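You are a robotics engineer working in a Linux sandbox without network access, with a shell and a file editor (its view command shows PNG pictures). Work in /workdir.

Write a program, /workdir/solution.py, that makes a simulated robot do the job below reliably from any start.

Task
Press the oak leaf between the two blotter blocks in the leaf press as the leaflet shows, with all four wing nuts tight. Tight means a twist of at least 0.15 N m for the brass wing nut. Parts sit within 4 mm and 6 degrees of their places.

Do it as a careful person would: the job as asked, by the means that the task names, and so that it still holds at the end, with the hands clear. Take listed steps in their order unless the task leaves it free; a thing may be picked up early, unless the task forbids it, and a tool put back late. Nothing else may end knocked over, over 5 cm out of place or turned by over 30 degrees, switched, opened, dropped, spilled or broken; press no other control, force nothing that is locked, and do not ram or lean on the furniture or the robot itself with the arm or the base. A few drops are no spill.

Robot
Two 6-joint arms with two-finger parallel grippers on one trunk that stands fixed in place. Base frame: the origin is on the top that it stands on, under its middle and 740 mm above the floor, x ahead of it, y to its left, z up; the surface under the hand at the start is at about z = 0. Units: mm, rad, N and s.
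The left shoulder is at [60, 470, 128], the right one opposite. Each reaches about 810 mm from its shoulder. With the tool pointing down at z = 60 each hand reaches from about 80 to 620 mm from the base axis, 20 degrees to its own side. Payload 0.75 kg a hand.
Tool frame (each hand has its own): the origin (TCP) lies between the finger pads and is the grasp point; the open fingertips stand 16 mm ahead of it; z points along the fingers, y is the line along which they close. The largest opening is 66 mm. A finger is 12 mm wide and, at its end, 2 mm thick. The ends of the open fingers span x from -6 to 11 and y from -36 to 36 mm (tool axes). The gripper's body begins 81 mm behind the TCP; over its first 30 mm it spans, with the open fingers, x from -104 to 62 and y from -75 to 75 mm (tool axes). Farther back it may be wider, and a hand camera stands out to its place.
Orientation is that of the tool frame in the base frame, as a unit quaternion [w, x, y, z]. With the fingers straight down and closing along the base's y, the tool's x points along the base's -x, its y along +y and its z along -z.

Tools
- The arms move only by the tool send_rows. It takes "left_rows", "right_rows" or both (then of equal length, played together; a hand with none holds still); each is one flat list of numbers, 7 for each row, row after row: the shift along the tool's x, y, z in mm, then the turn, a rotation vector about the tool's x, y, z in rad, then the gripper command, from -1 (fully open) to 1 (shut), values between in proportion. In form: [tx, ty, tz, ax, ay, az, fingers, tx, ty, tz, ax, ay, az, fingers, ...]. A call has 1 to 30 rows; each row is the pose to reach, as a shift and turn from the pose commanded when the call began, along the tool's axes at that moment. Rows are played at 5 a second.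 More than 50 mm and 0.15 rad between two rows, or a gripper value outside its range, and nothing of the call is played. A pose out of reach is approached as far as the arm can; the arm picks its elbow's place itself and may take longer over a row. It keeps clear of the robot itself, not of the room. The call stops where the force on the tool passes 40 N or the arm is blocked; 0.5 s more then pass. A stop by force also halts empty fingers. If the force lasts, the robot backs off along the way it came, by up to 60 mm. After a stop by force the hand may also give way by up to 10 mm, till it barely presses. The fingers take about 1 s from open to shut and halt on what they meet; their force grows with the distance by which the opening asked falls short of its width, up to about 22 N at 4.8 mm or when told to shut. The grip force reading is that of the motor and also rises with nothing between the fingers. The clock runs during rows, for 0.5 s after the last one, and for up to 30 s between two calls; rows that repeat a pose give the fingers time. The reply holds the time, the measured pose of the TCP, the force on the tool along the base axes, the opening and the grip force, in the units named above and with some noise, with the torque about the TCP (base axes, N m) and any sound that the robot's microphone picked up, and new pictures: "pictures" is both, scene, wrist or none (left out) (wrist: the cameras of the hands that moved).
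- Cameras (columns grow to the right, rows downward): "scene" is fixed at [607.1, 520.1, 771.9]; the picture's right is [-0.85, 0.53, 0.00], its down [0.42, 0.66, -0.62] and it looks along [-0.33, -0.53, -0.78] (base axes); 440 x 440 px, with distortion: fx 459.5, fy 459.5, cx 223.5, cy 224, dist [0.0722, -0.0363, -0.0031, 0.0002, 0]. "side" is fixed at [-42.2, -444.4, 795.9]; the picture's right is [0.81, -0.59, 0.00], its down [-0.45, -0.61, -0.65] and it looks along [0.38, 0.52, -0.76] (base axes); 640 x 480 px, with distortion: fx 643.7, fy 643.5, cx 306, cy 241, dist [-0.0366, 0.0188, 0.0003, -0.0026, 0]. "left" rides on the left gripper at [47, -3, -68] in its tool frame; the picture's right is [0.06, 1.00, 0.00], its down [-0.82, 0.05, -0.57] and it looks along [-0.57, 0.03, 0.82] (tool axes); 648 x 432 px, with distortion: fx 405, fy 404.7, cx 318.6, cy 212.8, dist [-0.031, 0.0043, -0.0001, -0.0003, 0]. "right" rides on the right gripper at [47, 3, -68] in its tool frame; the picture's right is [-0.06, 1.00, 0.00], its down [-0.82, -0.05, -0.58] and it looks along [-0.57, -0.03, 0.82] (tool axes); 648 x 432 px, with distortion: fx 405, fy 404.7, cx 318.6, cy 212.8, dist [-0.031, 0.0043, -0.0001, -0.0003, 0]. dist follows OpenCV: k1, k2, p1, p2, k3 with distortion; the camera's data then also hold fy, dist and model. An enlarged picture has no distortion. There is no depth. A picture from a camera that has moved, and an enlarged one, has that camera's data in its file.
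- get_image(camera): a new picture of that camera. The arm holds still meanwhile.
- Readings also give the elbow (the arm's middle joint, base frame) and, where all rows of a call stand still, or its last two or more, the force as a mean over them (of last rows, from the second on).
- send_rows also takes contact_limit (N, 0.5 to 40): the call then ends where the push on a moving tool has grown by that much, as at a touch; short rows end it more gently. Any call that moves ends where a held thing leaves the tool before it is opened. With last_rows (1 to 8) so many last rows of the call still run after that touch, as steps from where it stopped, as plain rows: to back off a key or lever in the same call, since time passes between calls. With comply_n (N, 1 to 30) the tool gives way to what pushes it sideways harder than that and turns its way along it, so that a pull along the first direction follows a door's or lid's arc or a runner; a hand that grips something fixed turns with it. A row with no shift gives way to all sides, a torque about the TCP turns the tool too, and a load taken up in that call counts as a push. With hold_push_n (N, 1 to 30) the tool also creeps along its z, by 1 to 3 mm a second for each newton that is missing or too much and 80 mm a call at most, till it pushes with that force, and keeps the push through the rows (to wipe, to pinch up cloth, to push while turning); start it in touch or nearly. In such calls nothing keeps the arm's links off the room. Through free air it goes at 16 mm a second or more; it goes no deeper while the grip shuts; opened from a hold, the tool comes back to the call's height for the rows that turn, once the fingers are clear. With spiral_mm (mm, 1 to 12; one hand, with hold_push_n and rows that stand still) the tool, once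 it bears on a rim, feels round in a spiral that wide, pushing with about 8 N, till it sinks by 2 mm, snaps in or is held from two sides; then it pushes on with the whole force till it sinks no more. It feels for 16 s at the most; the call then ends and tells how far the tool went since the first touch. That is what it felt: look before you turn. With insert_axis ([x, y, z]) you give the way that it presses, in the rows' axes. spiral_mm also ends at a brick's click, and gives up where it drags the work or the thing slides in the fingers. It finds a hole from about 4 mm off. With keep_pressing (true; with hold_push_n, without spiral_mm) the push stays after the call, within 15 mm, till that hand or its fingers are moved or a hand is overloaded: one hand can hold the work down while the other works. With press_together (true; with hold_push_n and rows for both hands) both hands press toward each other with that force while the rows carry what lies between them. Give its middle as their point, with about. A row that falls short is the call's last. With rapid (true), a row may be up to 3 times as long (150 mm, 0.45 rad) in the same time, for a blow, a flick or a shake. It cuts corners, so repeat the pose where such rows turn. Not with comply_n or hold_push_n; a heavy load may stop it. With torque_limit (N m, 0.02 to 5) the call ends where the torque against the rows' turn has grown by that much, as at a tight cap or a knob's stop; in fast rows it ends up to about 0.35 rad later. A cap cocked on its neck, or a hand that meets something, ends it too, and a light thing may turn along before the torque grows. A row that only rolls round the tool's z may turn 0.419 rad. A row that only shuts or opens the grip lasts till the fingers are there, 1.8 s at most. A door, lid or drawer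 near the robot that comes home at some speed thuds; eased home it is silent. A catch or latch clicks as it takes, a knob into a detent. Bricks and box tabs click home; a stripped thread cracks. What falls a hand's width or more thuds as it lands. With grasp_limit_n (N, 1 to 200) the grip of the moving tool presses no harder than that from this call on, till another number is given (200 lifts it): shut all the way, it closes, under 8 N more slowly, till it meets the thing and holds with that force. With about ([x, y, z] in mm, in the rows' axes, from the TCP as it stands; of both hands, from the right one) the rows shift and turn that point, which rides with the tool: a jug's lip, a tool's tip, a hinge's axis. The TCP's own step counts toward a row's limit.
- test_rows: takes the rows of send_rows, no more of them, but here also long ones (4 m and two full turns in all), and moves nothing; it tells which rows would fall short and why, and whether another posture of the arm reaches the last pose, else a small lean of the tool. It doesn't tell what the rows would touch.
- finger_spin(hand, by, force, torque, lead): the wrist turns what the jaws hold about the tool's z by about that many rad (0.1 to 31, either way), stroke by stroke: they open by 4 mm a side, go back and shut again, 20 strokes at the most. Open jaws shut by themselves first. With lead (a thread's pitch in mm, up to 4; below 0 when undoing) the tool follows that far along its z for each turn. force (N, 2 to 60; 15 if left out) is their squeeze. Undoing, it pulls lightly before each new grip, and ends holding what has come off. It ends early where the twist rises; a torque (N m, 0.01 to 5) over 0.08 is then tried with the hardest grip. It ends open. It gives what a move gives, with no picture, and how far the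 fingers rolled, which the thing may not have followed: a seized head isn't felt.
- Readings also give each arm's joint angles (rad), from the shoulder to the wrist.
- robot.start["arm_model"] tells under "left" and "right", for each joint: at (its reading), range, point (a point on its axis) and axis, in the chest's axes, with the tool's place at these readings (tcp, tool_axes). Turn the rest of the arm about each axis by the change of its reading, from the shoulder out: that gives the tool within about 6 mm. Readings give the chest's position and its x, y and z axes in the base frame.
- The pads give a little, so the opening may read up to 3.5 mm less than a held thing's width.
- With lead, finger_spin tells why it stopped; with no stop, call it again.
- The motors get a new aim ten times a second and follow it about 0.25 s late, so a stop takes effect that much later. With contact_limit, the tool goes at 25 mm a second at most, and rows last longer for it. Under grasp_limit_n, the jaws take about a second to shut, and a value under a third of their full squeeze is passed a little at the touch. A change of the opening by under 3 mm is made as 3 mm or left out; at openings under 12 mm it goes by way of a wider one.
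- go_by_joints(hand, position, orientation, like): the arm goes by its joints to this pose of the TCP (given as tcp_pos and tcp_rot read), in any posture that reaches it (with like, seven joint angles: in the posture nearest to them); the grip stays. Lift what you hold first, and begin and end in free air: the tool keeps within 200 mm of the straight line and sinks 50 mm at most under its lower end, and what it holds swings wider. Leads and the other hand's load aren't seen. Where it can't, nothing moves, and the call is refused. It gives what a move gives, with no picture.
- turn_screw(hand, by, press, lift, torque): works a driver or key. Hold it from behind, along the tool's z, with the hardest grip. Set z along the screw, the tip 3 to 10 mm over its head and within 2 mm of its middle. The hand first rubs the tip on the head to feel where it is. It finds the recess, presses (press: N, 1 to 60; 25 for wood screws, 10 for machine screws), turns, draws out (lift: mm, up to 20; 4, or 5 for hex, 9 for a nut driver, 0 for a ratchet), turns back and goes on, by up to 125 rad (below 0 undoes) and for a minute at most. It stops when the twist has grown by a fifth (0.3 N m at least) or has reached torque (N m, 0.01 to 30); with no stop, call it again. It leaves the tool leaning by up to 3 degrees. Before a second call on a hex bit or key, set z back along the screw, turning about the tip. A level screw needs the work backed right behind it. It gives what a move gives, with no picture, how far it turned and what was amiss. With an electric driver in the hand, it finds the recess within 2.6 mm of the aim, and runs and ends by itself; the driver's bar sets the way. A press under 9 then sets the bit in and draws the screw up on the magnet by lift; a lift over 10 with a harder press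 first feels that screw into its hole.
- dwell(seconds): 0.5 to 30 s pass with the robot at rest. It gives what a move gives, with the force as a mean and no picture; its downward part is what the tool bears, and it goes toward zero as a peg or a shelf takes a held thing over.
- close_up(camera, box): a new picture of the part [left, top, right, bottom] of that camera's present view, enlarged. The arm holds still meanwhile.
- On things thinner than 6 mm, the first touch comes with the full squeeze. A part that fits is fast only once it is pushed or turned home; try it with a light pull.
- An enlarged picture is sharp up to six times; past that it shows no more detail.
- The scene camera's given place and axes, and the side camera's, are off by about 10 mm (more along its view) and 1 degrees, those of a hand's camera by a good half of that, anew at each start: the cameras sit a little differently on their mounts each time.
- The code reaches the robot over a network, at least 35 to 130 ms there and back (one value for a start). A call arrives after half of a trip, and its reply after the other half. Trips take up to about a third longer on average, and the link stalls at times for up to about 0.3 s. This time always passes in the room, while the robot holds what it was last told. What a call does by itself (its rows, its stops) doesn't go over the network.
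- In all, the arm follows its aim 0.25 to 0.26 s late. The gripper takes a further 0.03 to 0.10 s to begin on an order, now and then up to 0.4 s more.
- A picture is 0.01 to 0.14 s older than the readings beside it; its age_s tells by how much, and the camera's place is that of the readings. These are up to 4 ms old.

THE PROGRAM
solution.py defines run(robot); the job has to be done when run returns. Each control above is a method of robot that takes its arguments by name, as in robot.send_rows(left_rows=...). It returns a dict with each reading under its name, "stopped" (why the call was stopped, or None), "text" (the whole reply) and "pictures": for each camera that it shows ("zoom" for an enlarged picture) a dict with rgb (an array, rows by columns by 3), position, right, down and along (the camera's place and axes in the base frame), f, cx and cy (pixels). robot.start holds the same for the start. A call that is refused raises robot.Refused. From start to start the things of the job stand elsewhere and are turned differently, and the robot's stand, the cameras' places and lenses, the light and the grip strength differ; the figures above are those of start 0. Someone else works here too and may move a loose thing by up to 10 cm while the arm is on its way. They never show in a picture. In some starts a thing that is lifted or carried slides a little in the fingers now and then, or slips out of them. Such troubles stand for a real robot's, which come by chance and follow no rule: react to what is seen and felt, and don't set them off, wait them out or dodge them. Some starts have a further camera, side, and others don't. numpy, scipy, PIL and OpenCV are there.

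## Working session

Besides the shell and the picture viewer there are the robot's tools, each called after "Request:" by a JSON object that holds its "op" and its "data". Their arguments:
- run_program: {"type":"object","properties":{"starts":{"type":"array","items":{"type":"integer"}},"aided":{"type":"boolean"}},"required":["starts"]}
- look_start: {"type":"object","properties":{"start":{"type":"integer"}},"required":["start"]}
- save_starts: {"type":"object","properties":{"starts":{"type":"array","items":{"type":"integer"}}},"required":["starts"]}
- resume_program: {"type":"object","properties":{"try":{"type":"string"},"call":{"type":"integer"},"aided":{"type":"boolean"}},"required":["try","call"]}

Start 0 reads:
time: 0.0
left_tcp_pos: [275.8, 84.2, 279.5]
left_tcp_rot: [-0.004, 0.003, 1.0, 0.006]
left_force: [1.0, -0.8, 0.8]
left_wrist_torque: [0.01, 0.01, 0.01]
left_finger_gap: 65.9
left_finger_force: 0.0
left_joint angles: [1.061, 0.351, 0.0, 0.916, 0.0, 1.89, 1.054]
left_elbow: [138.0, 331.0, 389.0]
right_tcp_pos: [359.6, -210.8, 225.5]
right_tcp_rot: [-0.006, -0.003, 1.0, -0.005]
right_force: [0.8, 0.2, -0.4]
right_wrist_torque: [0.0, -0.02, 0.01]
right_finger_gap: 65.9
right_finger_force: 0.0
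right_joint angles: [0.712, 0.136, 0.0, 1.408, 0.0, 1.613, 0.707]
right_elbow: [135.0, -404.9, 417.0]
chest position: [0.1, -0.1, 127.9]
chest axes: [[1.0, 0.0, 0.0], [0.0, 1.0, 0.0], [0.0, 0.0, 1.0]]
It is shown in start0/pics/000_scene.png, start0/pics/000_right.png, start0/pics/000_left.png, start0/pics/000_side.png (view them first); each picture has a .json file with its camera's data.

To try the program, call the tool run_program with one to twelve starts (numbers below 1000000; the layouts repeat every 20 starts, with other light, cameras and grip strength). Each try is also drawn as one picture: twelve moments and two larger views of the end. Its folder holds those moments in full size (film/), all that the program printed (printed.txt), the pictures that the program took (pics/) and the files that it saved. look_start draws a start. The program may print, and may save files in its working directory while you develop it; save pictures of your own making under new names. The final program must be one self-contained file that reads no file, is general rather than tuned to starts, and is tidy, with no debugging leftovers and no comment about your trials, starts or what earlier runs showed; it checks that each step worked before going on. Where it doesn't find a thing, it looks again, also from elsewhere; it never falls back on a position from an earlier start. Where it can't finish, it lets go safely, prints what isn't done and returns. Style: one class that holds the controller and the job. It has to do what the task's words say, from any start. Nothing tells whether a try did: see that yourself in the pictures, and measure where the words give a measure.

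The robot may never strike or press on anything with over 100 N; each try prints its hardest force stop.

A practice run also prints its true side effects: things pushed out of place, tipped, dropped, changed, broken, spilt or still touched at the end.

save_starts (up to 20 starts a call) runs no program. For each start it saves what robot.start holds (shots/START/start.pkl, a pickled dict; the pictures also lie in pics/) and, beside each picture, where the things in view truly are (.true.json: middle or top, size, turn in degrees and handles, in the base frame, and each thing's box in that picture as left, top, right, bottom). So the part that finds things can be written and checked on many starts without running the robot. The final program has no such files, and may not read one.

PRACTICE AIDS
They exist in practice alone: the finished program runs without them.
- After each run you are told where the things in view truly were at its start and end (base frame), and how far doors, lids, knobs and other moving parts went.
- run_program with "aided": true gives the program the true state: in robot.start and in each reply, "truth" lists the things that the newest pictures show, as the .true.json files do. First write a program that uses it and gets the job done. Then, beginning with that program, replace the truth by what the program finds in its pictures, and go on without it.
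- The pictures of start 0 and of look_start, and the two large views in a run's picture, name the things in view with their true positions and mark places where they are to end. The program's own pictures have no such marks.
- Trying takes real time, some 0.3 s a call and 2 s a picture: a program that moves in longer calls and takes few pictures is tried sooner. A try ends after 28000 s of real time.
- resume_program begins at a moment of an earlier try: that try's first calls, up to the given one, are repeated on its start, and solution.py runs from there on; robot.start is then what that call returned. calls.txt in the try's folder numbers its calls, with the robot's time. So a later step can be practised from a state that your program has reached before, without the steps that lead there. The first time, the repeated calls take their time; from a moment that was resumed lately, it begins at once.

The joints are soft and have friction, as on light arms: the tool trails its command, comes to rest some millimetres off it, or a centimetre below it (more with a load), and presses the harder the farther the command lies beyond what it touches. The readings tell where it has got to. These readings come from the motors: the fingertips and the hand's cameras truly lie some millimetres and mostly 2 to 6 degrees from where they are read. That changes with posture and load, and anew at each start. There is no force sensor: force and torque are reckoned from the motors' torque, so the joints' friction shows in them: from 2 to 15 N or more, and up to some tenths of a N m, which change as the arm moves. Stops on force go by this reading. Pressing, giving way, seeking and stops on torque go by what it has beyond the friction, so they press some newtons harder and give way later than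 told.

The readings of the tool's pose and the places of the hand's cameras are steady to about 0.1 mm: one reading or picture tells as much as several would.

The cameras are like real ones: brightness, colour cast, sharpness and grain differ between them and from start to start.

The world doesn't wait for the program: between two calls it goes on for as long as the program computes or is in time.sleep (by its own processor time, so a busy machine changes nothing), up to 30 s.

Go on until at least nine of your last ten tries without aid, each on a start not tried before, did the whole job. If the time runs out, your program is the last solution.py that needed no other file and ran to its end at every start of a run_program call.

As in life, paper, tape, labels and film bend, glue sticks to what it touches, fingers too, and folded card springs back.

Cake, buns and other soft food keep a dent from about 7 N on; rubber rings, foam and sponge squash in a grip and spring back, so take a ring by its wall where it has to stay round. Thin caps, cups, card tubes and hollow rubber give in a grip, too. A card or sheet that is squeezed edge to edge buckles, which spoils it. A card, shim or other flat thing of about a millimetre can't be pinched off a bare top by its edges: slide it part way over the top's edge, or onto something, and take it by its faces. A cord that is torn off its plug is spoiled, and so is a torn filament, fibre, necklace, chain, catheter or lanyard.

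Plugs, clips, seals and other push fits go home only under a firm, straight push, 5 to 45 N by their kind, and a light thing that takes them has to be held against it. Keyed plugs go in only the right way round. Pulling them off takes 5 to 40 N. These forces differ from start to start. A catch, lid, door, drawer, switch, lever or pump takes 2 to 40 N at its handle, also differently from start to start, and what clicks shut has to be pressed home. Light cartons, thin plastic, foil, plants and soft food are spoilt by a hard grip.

```bash
cd /workdir; ls -laR . | head -100; nproc; free -g; python3 -c "import cv2, numpy, scipy; print(cv2.__version__, numpy.__version__, scipy.__version__)"
```

```text
.:
total 16
drwxr-xr-x  4 agent agent 4096 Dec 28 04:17 .
drwxr-xr-x 22 root  root  4096 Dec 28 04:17 ..
drwxr-xr-x  2 agent agent 4096 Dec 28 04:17 pics
drwxr-xr-x  3 agent agent 4096 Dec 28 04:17 start0

./pics:
total 8
drwxr-xr-x 2 agent agent 4096 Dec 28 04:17 .
drwxr-xr-x 4 agent agent 4096 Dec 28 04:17 ..

./start0:
total 12
drwxr-xr-x 3 agent agent 4096 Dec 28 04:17 .
drwxr-xr-x 4 agent agent 4096 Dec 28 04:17 ..
drwxr-xr-x 2 agent agent 4096 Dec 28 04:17 pics

./start0/pics:
total 1544
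drwxr-xr-x 2 agent agent   4096 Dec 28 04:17 .
drwxr-xr-x 3 agent agent   4096 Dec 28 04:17 ..
-rw-r--r-- 1 agent agent    272 Jan  1  1970 000_left.json
-rw-r--r-- 1 agent agent 391810 Jan  1  1970 000_left.png
-rw-r--r-- 1 agent agent    275 Jan  1  1970 000_right.json
-rw-r--r-- 1 agent agent 385259 Jan  1  1970 000_right.png
-rw-r--r-- 1 agent agent    273 Jan  1  1970 000_scene.json
-rw-r--r-- 1 agent agent 301372 Jan  1  1970 000_scene.png
-rw-r--r-- 1 agent agent    275 Jan  1  1970 000_side.json
-rw-r--r-- 1 agent agent 470381 Jan  1  1970 000_side.png
2
               total        used        free      shared  buff/cache   available
Mem:               3           0           3           0           0           3
Swap:              0           0           0
4.12.0 2.3.5 1.16.1
```

View /workdir/start0/pics/000_scene.png

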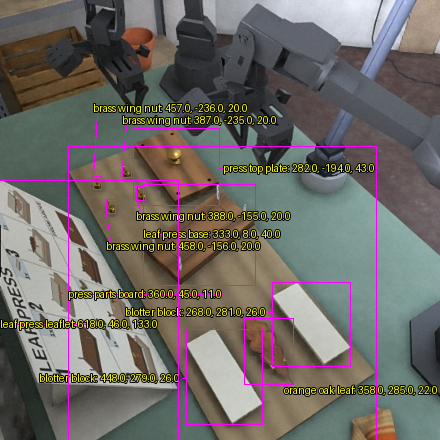

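View /workdir/start0/pics/000_right.png

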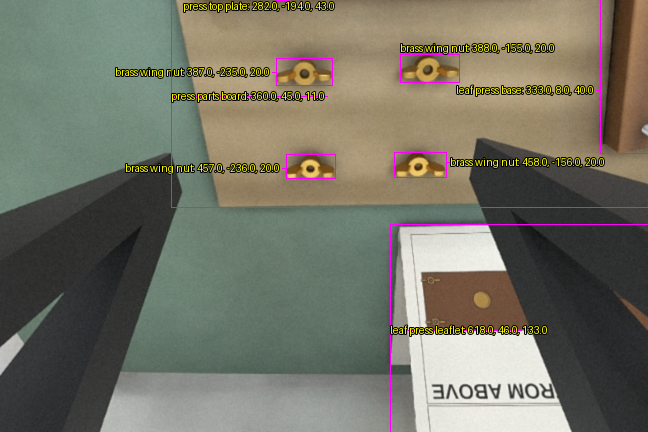

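View /workdir/start0/pics/000_left.png

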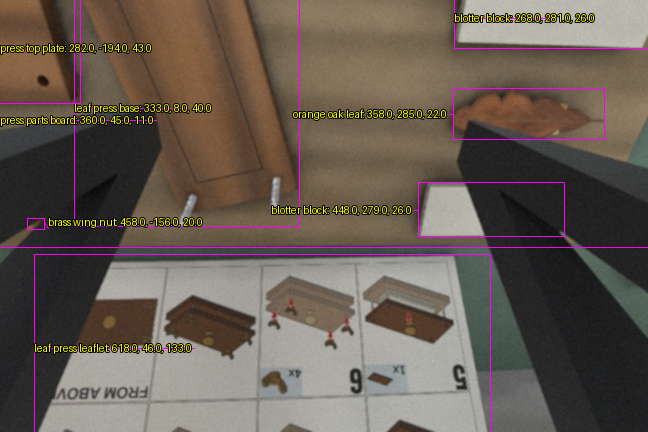

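View /workdir/start0/pics/000_side.png

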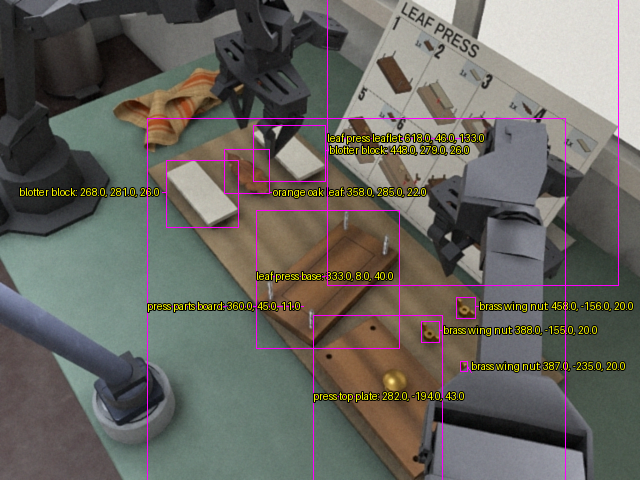

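Request:
{"op": "save_starts", "data": {"starts": [0,1,2,3,4,5,6,7,8,9,10,11,12,13,14,15,16,17,18,19]}}

```text
shots/0: start.pkl, pics/000_scene.true.json, pics/000_right.true.json, pics/000_left.true.json, pics/000_side.true.json
shots/1: start.pkl, pics/000_scene.true.json, pics/000_right.true.json, pics/000_left.true.json, pics/000_side.true.json
shots/2: start.pkl, pics/000_scene.true.json, pics/000_right.true.json, pics/000_left.true.json, pics/000_side.true.json
shots/3: start.pkl, pics/000_scene.true.json, pics/000_right.true.json, pics/000_left.true.json, pics/000_side.true.json
shots/4: start.pkl, pics/000_scene.true.json, pics/000_right.true.json, pics/000_left.true.json, pics/000_side.true.json
shots/5: start.pkl, pics/000_scene.true.json, pics/000_right.true.json, pics/000_left.true.json, pics/000_side.true.json
shots/6: start.pkl, pics/000_scene.true.json, pics/000_right.true.json, pics/000_left.true.json, pics/000_side.true.json
shots/7: start.pkl, pics/000_scene.true.json, pics/000_right.true.json, pics/000_left.true.json, pics/000_side.true.json
shots/8: start.pkl, pics/000_scene.true.json, pics/000_right.true.json, pics/000_left.true.json, pics/000_side.true.json
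shots/9: start.pkl, pics/000_scene.true.json, pics/000_right.true.json, pics/000_left.true.json, pics/000_side.true.json
shots/10: start.pkl, pics/000_scene.true.json, pics/000_right.true.json, pics/000_left.true.json, pics/000_side.true.json
shots/11: start.pkl, pics/000_scene.true.json, pics/000_right.true.json, pics/000_left.true.json, pics/000_side.true.json
shots/12: start.pkl, pics/000_scene.true.json, pics/000_right.true.json, pics/000_left.true.json, pics/000_side.true.json
shots/13: start.pkl, pics/000_scene.true.json, pics/000_right.true.json, pics/000_left.true.json, pics/000_side.true.json
shots/14: start.pkl, pics/000_scene.true.json, pics/000_right.true.json, pics/000_left.true.json, pics/000_side.true.json
shots/15: start.pkl, pics/000_scene.true.json, pics/000_right.true.json, pics/000_left.true.json, pics/000_side.true.json
shots/16: start.pkl, pics/000_scene.true.json, pics/000_right.true.json, pics/000_left.true.json, pics/000_side.true.json
shots/17: start.pkl, pics/000_scene.true.json, pics/000_right.true.json, pics/000_left.true.json, pics/000_side.true.json
shots/18: start.pkl, pics/000_scene.true.json, pics/000_right.true.json, pics/000_left.true.json, pics/000_side.true.json
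shots/19: start.pkl, pics/000_scene.true.json, pics/000_right.true.json, pics/000_left.true.json, pics/000_side.true.json
```

```bash
cd /workdir; cat start0/pics/*.json; ls -R shots | head -40
```

```text
{"position": [229.9, 81.9, 348.4], "right": [-0.0545, 0.9985, 0.0134], "down": [0.821, 0.0372, 0.5697], "along": [0.5684, 0.0421, -0.8217], "f": 405.0, "cx": 318.6, "cy": 212.8, "fy": 404.7, "dist": [-0.031, 0.0043, -0.0001, -0.0003, 0], "model": "radial", "age_s": 0.091}{"position": [313.4, -207.7, 294.1], "right": [0.0543, 0.9984, -0.01], "down": [0.8235, -0.0391, 0.5661], "along": [0.5648, -0.0389, -0.8244], "f": 405.0, "cx": 318.6, "cy": 212.8, "fy": 404.7, "dist": [-0.031, 0.0043, -0.0001, -0.0003, 0], "model": "radial", "age_s": 0.087}{"position": [607.1, 520.1, 771.9], "right": [-0.8469, 0.5318, 0.0], "down": [0.4156, 0.6618, -0.624], "along": [-0.3318, -0.5284, -0.7815], "f": 459.5, "cx": 223.5, "cy": 224.0, "fy": 459.5, "dist": [0.0722, -0.0363, -0.0031, 0.0002, 0], "model": "radial", "age_s": 0.084}{"position": [-42.2, -444.4, 795.9], "right": [0.8057, -0.5923, 0.0], "down": [-0.4517, -0.6145, -0.6468], "along": [0.3831, 0.5211, -0.7627], "f": 643.7, "cx": 306.0, "cy": 241.0, "fy": 643.5, "dist": [-0.0366, 0.0188, 0.0003, -0.0026, 0], "model": "radial", "age_s": 0.099}shots:
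0
1
10
11
12
13
14
15
16
17
18
19
2
3
4
5
6
7
8
9

shots/0:
pics
start.pkl

shots/0/pics:
000_left.json
000_left.png
000_left.true.json
000_right.json
000_right.png
000_right.true.json
000_scene.json
000_scene.png
000_scene.true.json
000_side.json
000_side.png
000_side.true.json
```

```bash
cd /workdir; cat shots/0/pics/000_scene.true.json; echo; python3 -c "
import pickle
s=pickle.load(open('shots/0/start.pkl','rb'))
for k,v in s.items():
    if k=='pictures':
        for c,p in v.items(): print(c,{a:(b if a!='rgb' else b.shape) for a,b in p.items()})
    else: print(k,v)
"
```

```text
{"time_s": 0.0, "things": [{"name": "leaf press base", "centre": [333.0, 8.0, 40.0], "size": [210.0, 110.0, 62.0], "yaw": 13.0, "tilt": 0, "foot_top_z": [9.0, 72.0], "box": [143, 184, 255, 285]}, {"name": "blotter block", "centre": [268.0, 281.0, 26.0], "size": [148.0, 56.0, 9.0], "yaw": -91.0, "tilt": 0, "foot_top_z": [21.0, 30.0], "box": [272, 282, 350, 366]}, {"name": "blotter block", "centre": [448.0, 279.0, 26.0], "size": [148.0, 56.0, 9.0], "yaw": -91.0, "tilt": 0, "foot_top_z": [21.0, 30.0], "box": [186, 329, 262, 424]}, {"name": "orange oak leaf", "centre": [358.0, 285.0, 22.0], "size": [135.0, 52.0, 2.0], "yaw": -91.0, "tilt": 0, "foot_top_z": [21.0, 23.0], "box": [244, 318, 293, 384]}, {"name": "press top plate", "centre": [282.0, -194.0, 43.0], "size": [210.0, 110.0, 47.0], "yaw": -91.0, "tilt": 0, "foot_top_z": [19.0, 66.0], "box": [133, 128, 219, 205]}, {"name": "brass wing nut", "centre": [388.0, -155.0, 20.0], "size": [36.0, 14.0, 21.0], "yaw": -91.0, "tilt": 0, "foot_top_z": [9.0, 30.0], "box": [136, 186, 145, 200]}, {"name": "brass wing nut", "centre": [458.0, -156.0, 20.0], "size": [36.0, 14.0, 21.0], "yaw": -91.0, "tilt": 0, "foot_top_z": [9.0, 30.0], "box": [106, 199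, 115, 213]}, {"name": "brass wing nut", "centre": [387.0, -235.0, 20.0], "size": [36.0, 14.0, 21.0], "yaw": -91.0, "tilt": 0, "foot_top_z": [9.0, 30.0], "box": [122, 165, 131, 177]}, {"name": "brass wing nut", "centre": [457.0, -236.0, 20.0], "size": [36.0, 14.0, 21.0], "yaw": -91.0, "tilt": 0, "foot_top_z": [9.0, 30.0], "box": [93, 176, 101, 189]}, {"name": "press parts board", "centre": [360.0, 45.0, 11.0], "size": [720.0, 280.0, 21.0], "yaw": -91.0, "tilt": 0, "foot_top_z": [0.0, 21.0], "box": [68, 146, 376, 448]}, {"name": "leaf press leaflet", "centre": [618.0, 46.0, 133.0], "size": [420.0, 193.0, 265.0], "yaw": -90.0, "tilt": 0, "foot_top_z": [0.0, 265.0], "box": [-2, 180, 178, 449]}]}
stopped None
text time: 0.0
left_tcp_pos: [275.8, 84.2, 279.5]
left_tcp_rot: [-0.004, 0.003, 1.0, 0.006]
left_force: [1.0, -0.8, 0.8]
left_wrist_torque: [0.01, 0.01, 0.01]
left_finger_gap: 65.9
left_finger_force: 0.0
left_joint angles: [1.061, 0.351, 0.0, 0.916, 0.0, 1.89, 1.054]
left_elbow: [138.0, 331.0, 389.0]
right_tcp_pos: [359.6, -210.8, 225.5]
right_tcp_rot: [-0.006, -0.003, 1.0, -0.005]
right_force: [0.8, 0.2, -0.4]
right_wrist_torque: [0.0, -0.02, 0.01]
right_finger_gap: 65.9
right_finger_force: 0.0
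right_joint angles: [0.712, 0.136, 0.0, 1.408, 0.0, 1.613, 0.707]
right_elbow: [135.0, -404.9, 417.0]
chest position: [0.1, -0.1, 127.9]
chest axes: [[1.0, 0.0, 0.0], [0.0, 1.0, 0.0], [0.0, 0.0, 1.0]]
time 0.0
left_tcp_pos [275.8, 84.2, 279.5]
left_tcp_rot [-0.004, 0.003, 1.0, 0.006]
left_force [1.0, -0.8, 0.8]
left_wrist_torque [0.01, 0.01, 0.01]
left_finger_gap 65.9
left_finger_force 0.0
left_joint angles [1.061, 0.351, 0.0, 0.916, 0.0, 1.89, 1.054]
left_elbow [138.0, 331.0, 389.0]
right_tcp_pos [359.6, -210.8, 225.5]
right_tcp_rot [-0.006, -0.003, 1.0, -0.005]
right_force [0.8, 0.2, -0.4]
right_wrist_torque [0.0, -0.02, 0.01]
right_finger_gap 65.9
right_finger_force 0.0
right_joint angles [0.712, 0.136, 0.0, 1.408, 0.0, 1.613, 0.707]
right_elbow [135.0, -404.9, 417.0]
chest position [0.1, -0.1, 127.9]
chest axes [[1.0, 0.0, 0.0], [0.0, 1.0, 0.0], [0.0, 0.0, 1.0]]
scene {'position': array([607.1, 520.1, 771.9]), 'right': array([-0.8469,  0.5318,  0.    ]), 'down': array([ 0.4156,  0.6618, -0.624 ]), 'along': array([-0.3318, -0.5284, -0.7815]), 'f': 459.5, 'cx': 223.5, 'cy': 224.0, 'fy': 459.5, 'dist': array([ 0.0722, -0.0363, -0.0031,  0.0002,  0.    ]), 'model': 'radial', 'age_s': 0.084, 'rgb': (440, 440, 3)}
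right {'position': array([ 313.4, -207.7,  294.1]), 'right': array([ 0.0543,  0.9984, -0.01  ]), 'down': array([ 0.8235, -0.0391,  0.5661]), 'along': array([ 0.5648, -0.0389, -0.8244]), 'f': 405.0, 'cx': 318.6, 'cy': 212.8, 'fy': 404.7, 'dist': array([-0.031 ,  0.0043, -0.0001, -0.0003,  0.    ]), 'model': 'radial', 'age_s': 0.087, 'rgb': (432, 648, 3)}
left {'position': array([229.9,  81.9, 348.4]), 'right': array([-0.0545,  0.9985,  0.0134]), 'down': array([0.821 , 0.0372, 0.5697]), 'along': array([ 0.5684,  0.0421, -0.8217]), 'f': 405.0, 'cx': 318.6, 'cy': 212.8, 'fy': 404.7, 'dist': array([-0.031 ,  0.0043, -0.0001, -0.0003,  0.    ]), 'model': 'radial', 'age_s': 0.091, 'rgb': (432, 648, 3)}
side {'position': array([ -42.2, -444.4,  795.9]), 'right': array([ 0.8057, -0.5923,  0.    ]), 'down': array([-0.4517, -0.6145, -0.6468]), 'along': array([ 0.3831,  0.5211, -0.7627]), 'f': 643.7, 'cx': 306.0, 'cy': 241.0, 'fy': 643.5, 'dist': array([-0.0366,  0.0188,  0.0003, -0.0026,  0.    ]), 'model': 'radial', 'age_s': 0.099, 'rgb': (480, 640, 3)}
arm_model {'left': {'at': [1.06064, 0.35046, 0.0, 0.9163, 0.0007, 1.88984, 1.05418], 'range': [[-3.05433, 3.05433], [-1.81514, 1.22173], [0.0, 0.0], [0.03491, 3.10669], [-3.05433, 3.05433], [-1.8326, 2.19911], [-3.05433, 3.05433]], 'point': [[60.0, 470.0, -48.0], [60.0, 470.0, 0.0], [60.0, 470.0, 0.0], [137.6, 331.3, 261.4], [230.8, 164.8, 321.3], [277.4, 81.6, 351.2], [276.6, 82.9, 246.5]], 'axis': [[0.0, 0.0, -1.0], [0.8726, 0.4884, 0.0], [0.0, 0.0, 0.0], [0.8726, 0.4884, 0.0], [-0.466, 0.8326, -0.2994], [0.8727, 0.4882, -0.0006], [0.0079, -0.0127, 0.9999]], 'slides': [False, False, False, False, False, False, False], 'tcp': [275.9, 84.1, 151.5], 'tool_axes': [[-1.0, 0.0058, 0.0071], [0.0059, 0.9999, 0.0127], [-0.0071, 0.0127, -0.9999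]]}, 'right': {'at': [0.71297, 0.13526, 0.0, 1.40883, 0.00052, 1.61321, 0.70721], 'range': [[-3.05433, 3.05433], [-1.81514, 1.22173], [0.0, 0.0], [0.03491, 3.10669], [-3.05433, 3.05433], [-1.8326, 2.19911], [-3.05433, 3.05433]], 'point': [[60.0, -470.0, -48.0], [60.0, -470.0, 0.0], [60.0, -470.0, 0.0], [135.2, -404.9, 289.3], [286.5, -274.2, 294.6], [362.1, -208.8, 297.3], [360.8, -209.8, 192.5]], 'axis': [[0.0, 0.0, 1.0], [-0.654, 0.7565, 0.0], [0.0, 0.0, 0.0], [-0.654, 0.7565, 0.0], [0.7562, 0.6538, 0.0266], [-0.654, 0.7565, 0.0006], [-0.0123, -0.0099, -0.9999]], 'slides': [False, False, False, False, False, False, False], 'tcp': [359.7, -210.8, 97.5], 'tool_axes': [[-0.9999, -0.0048, 0.0116], [-0.0049, 0.9999, -0.0098], [-0.0115, -0.0098, -0.9999]]}}
```

```bash
cd /workdir; mkdir -p dev; cat > dev/mont.py <<'E'
import sys,cv2,numpy as np
def mont(files,out,cols,scale=1.0):
    ims=[cv2.imread(f) if isinstance(f,str) else f for f in files]
    ims=[i for i in ims if i is not None]
    ims=[cv2.resize(i,None,fx=scale,fy=scale,interpolation=cv2.INTER_AREA if scale<1 else cv2.INTER_CUBIC) for i in ims]
    h=max(i.shape[0] for i in ims);w=max(i.shape[1] for i in ims)
    rows=(len(ims)+cols-1)//cols
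    M=np.zeros((rows*h,cols*w,3),np.uint8)
    for k,i in enumerate(ims):
        M[k//cols*h:k//cols*h+i.shape[0],k%cols*w:k%cols*w+i.shape[1]]=i
    cv2.imwrite(out,M)
if __name__=='__main__':
    mont(sys.argv[4:],sys.argv[1],int(sys.argv[2]),float(sys.argv[3]))
E
python3 dev/mont.py dev/m1.png 4 1 $(for i in 0 1 2 3 4 5 6 7 8 9 10 11; do echo shots/$i/pics/000_scene.png; done); python3 dev/mont.py dev/m2.png 4 1 $(for i in 12 13 14 15 16 17 18 19; do echo shots/$i/pics/000_scene.png; done)
```

```text
(no output)
```

View /workdir/dev/m1.png

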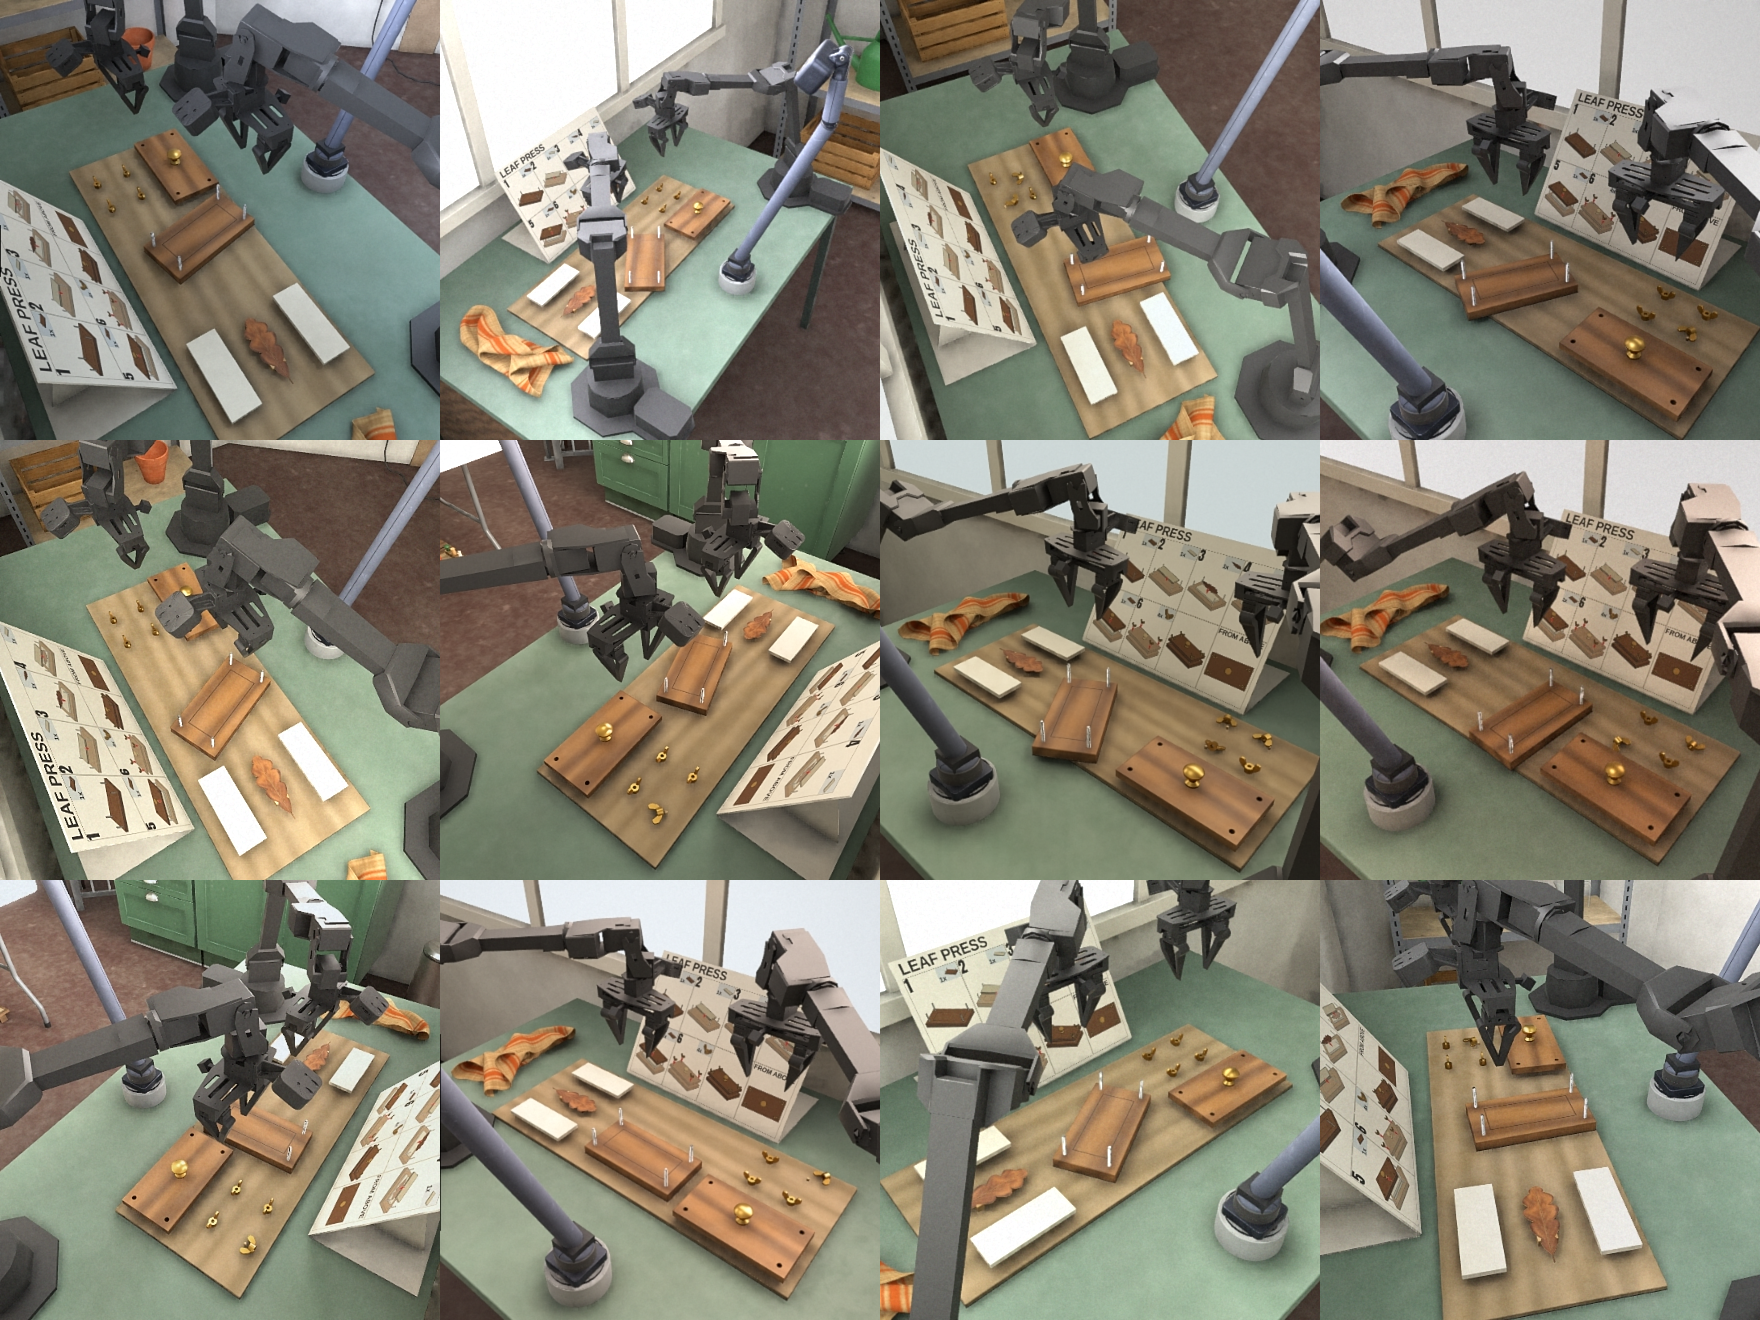

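View /workdir/dev/m2.png

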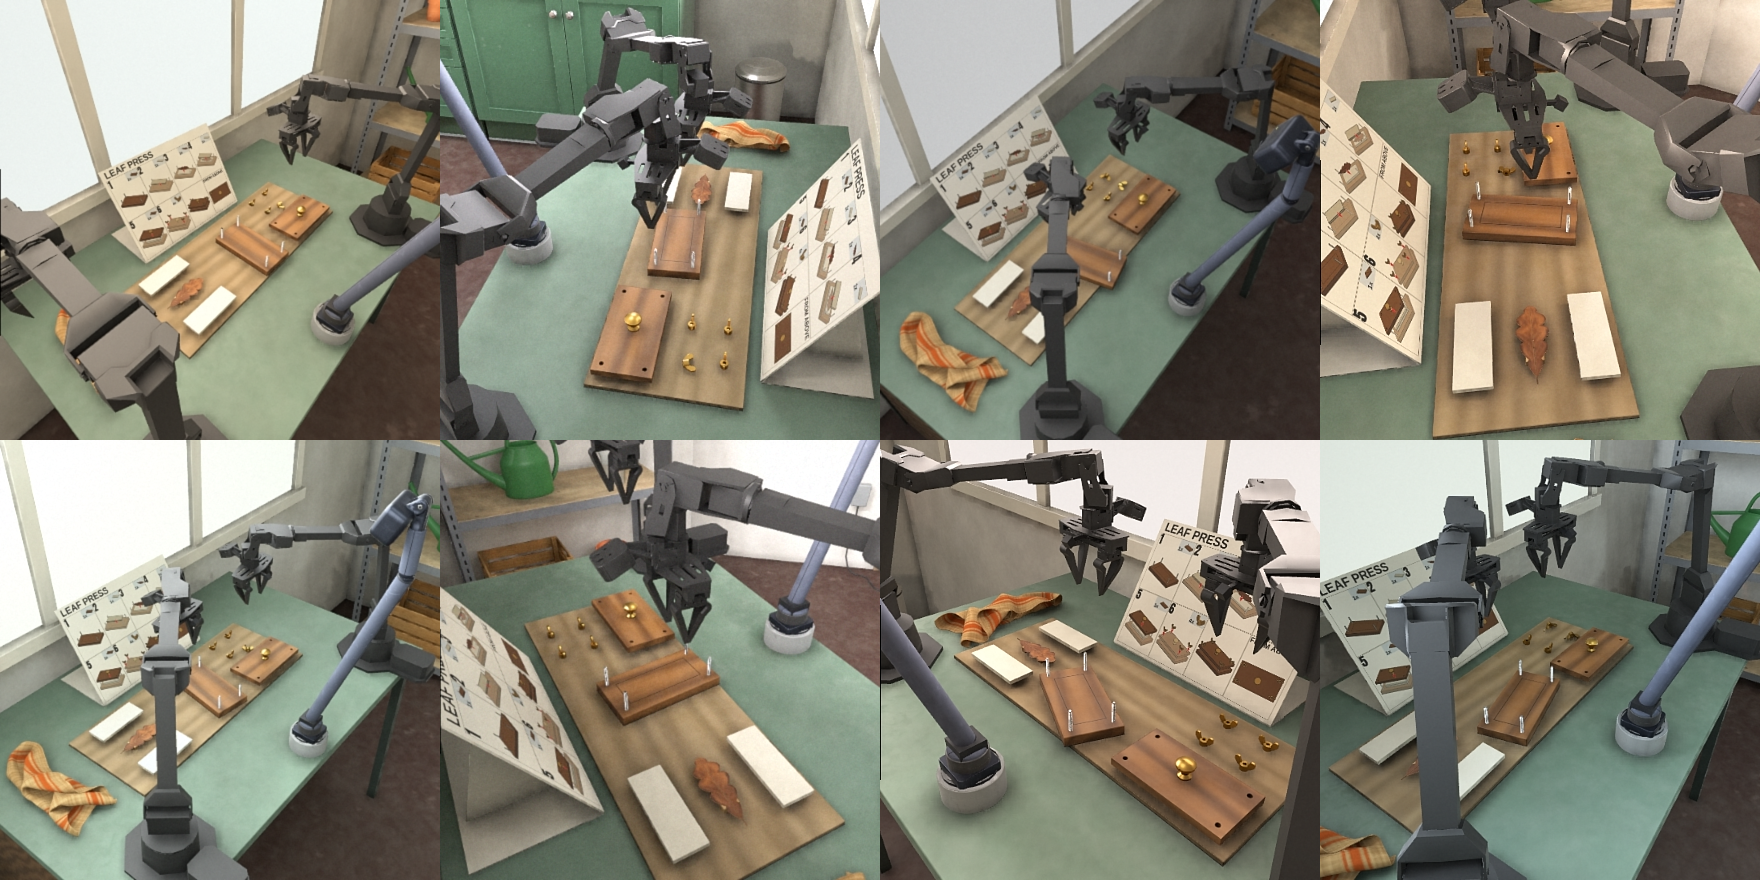

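```bash
cd /workdir; python3 - <<'E'
import json,glob,pickle
for i in range(20):
    T={}
    for f in glob.glob(f'shots/{i}/pics/*.true.json'):
        for t in json.load(open(f))['things']:
            T[(t['name'],tuple(t['centre']))]=t
    s=pickle.load(open(f'shots/{i}/start.pkl','rb'))
    print(i,'L',s['left_tcp_pos'],'R',s['right_tcp_pos'],s['chest position'], list(s['pictures']), s['pictures']['scene']['position'], s['arm_model']['left']['point'][0])
    for k in sorted(T):
        t=T[k]; print('    ',t['name'],t['centre'],t['size'],t['yaw'],t['foot_top_z'])
E
```

```text
0 L [275.8, 84.2, 279.5] R [359.6, -210.8, 225.5] [0.1, -0.1, 127.9] ['scene', 'right', 'left', 'side'] [607.1 520.1 771.9] [60.0, 470.0, -48.0]
     blotter block [268.0, 281.0, 26.0] [148.0, 56.0, 9.0] -91.0 [21.0, 30.0]
     blotter block [448.0, 279.0, 26.0] [148.0, 56.0, 9.0] -91.0 [21.0, 30.0]
     brass wing nut [387.0, -235.0, 20.0] [36.0, 14.0, 21.0] -91.0 [9.0, 30.0]
     brass wing nut [388.0, -155.0, 20.0] [36.0, 14.0, 21.0] -91.0 [9.0, 30.0]
     brass wing nut [457.0, -236.0, 20.0] [36.0, 14.0, 21.0] -91.0 [9.0, 30.0]
     brass wing nut [458.0, -156.0, 20.0] [36.0, 14.0, 21.0] -91.0 [9.0, 30.0]
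     leaf press base [333.0, 8.0, 40.0] [210.0, 110.0, 62.0] 13.0 [9.0, 72.0]
     leaf press leaflet [618.0, 46.0, 133.0] [420.0, 193.0, 265.0] -90.0 [0.0, 265.0]
     orange oak leaf [358.0, 285.0, 22.0] [135.0, 52.0, 2.0] -91.0 [21.0, 23.0]
     press parts board [360.0, 45.0, 11.0] [720.0, 280.0, 21.0] -91.0 [0.0, 21.0]
     press top plate [282.0, -194.0, 43.0] [210.0, 110.0, 47.0] -91.0 [19.0, 66.0]
1 L [322.8, 142.1, 225.2] R [324.7, -138.3, 254.4] [0.1, 0.0, 127.9] ['scene', 'right', 'left', 'side'] [-463.7 1036.7 1220.9] [60.0, 470.0, -48.0]
     blotter block [217.0, 313.0, 26.0] [148.0, 56.0, 9.0] -91.0 [21.0, 30.0]
     blotter block [397.0, 310.0, 26.0] [148.0, 56.0, 9.0] -91.0 [21.0, 30.0]
     brass wing nut [334.0, -204.0, 20.0] [36.0, 14.0, 21.0] -91.0 [9.0, 30.0]
     brass wing nut [335.0, -124.0, 20.0] [36.0, 14.0, 21.0] -91.0 [9.0, 30.0]
     brass wing nut [404.0, -205.0, 20.0] [36.0, 14.0, 21.0] -91.0 [9.0, 30.0]
     brass wing nut [405.0, -125.0, 20.0] [36.0, 14.0, 21.0] -91.0 [9.0, 30.0]
     leaf press base [247.0, 94.0, 40.0] [210.0, 110.0, 62.0] -55.0 [9.0, 72.0]
     leaf press leaflet [575.0, 35.0, 133.0] [420.0, 193.0, 265.0] -90.0 [0.0, 265.0]
     orange oak leaf [307.0, 317.0, 22.0] [135.0, 52.0, 2.0] -91.0 [21.0, 23.0]
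     press parts board [309.0, 77.0, 11.0] [720.0, 280.0, 21.0] -91.0 [0.0, 21.0]
     press top plate [230.0, -162.0, 43.0] [210.0, 110.0, 47.0] -91.0 [19.0, 66.0]Traceback (most recent call last):
  File "<stdin>", line 10, in <module>
KeyError: 'size'
```

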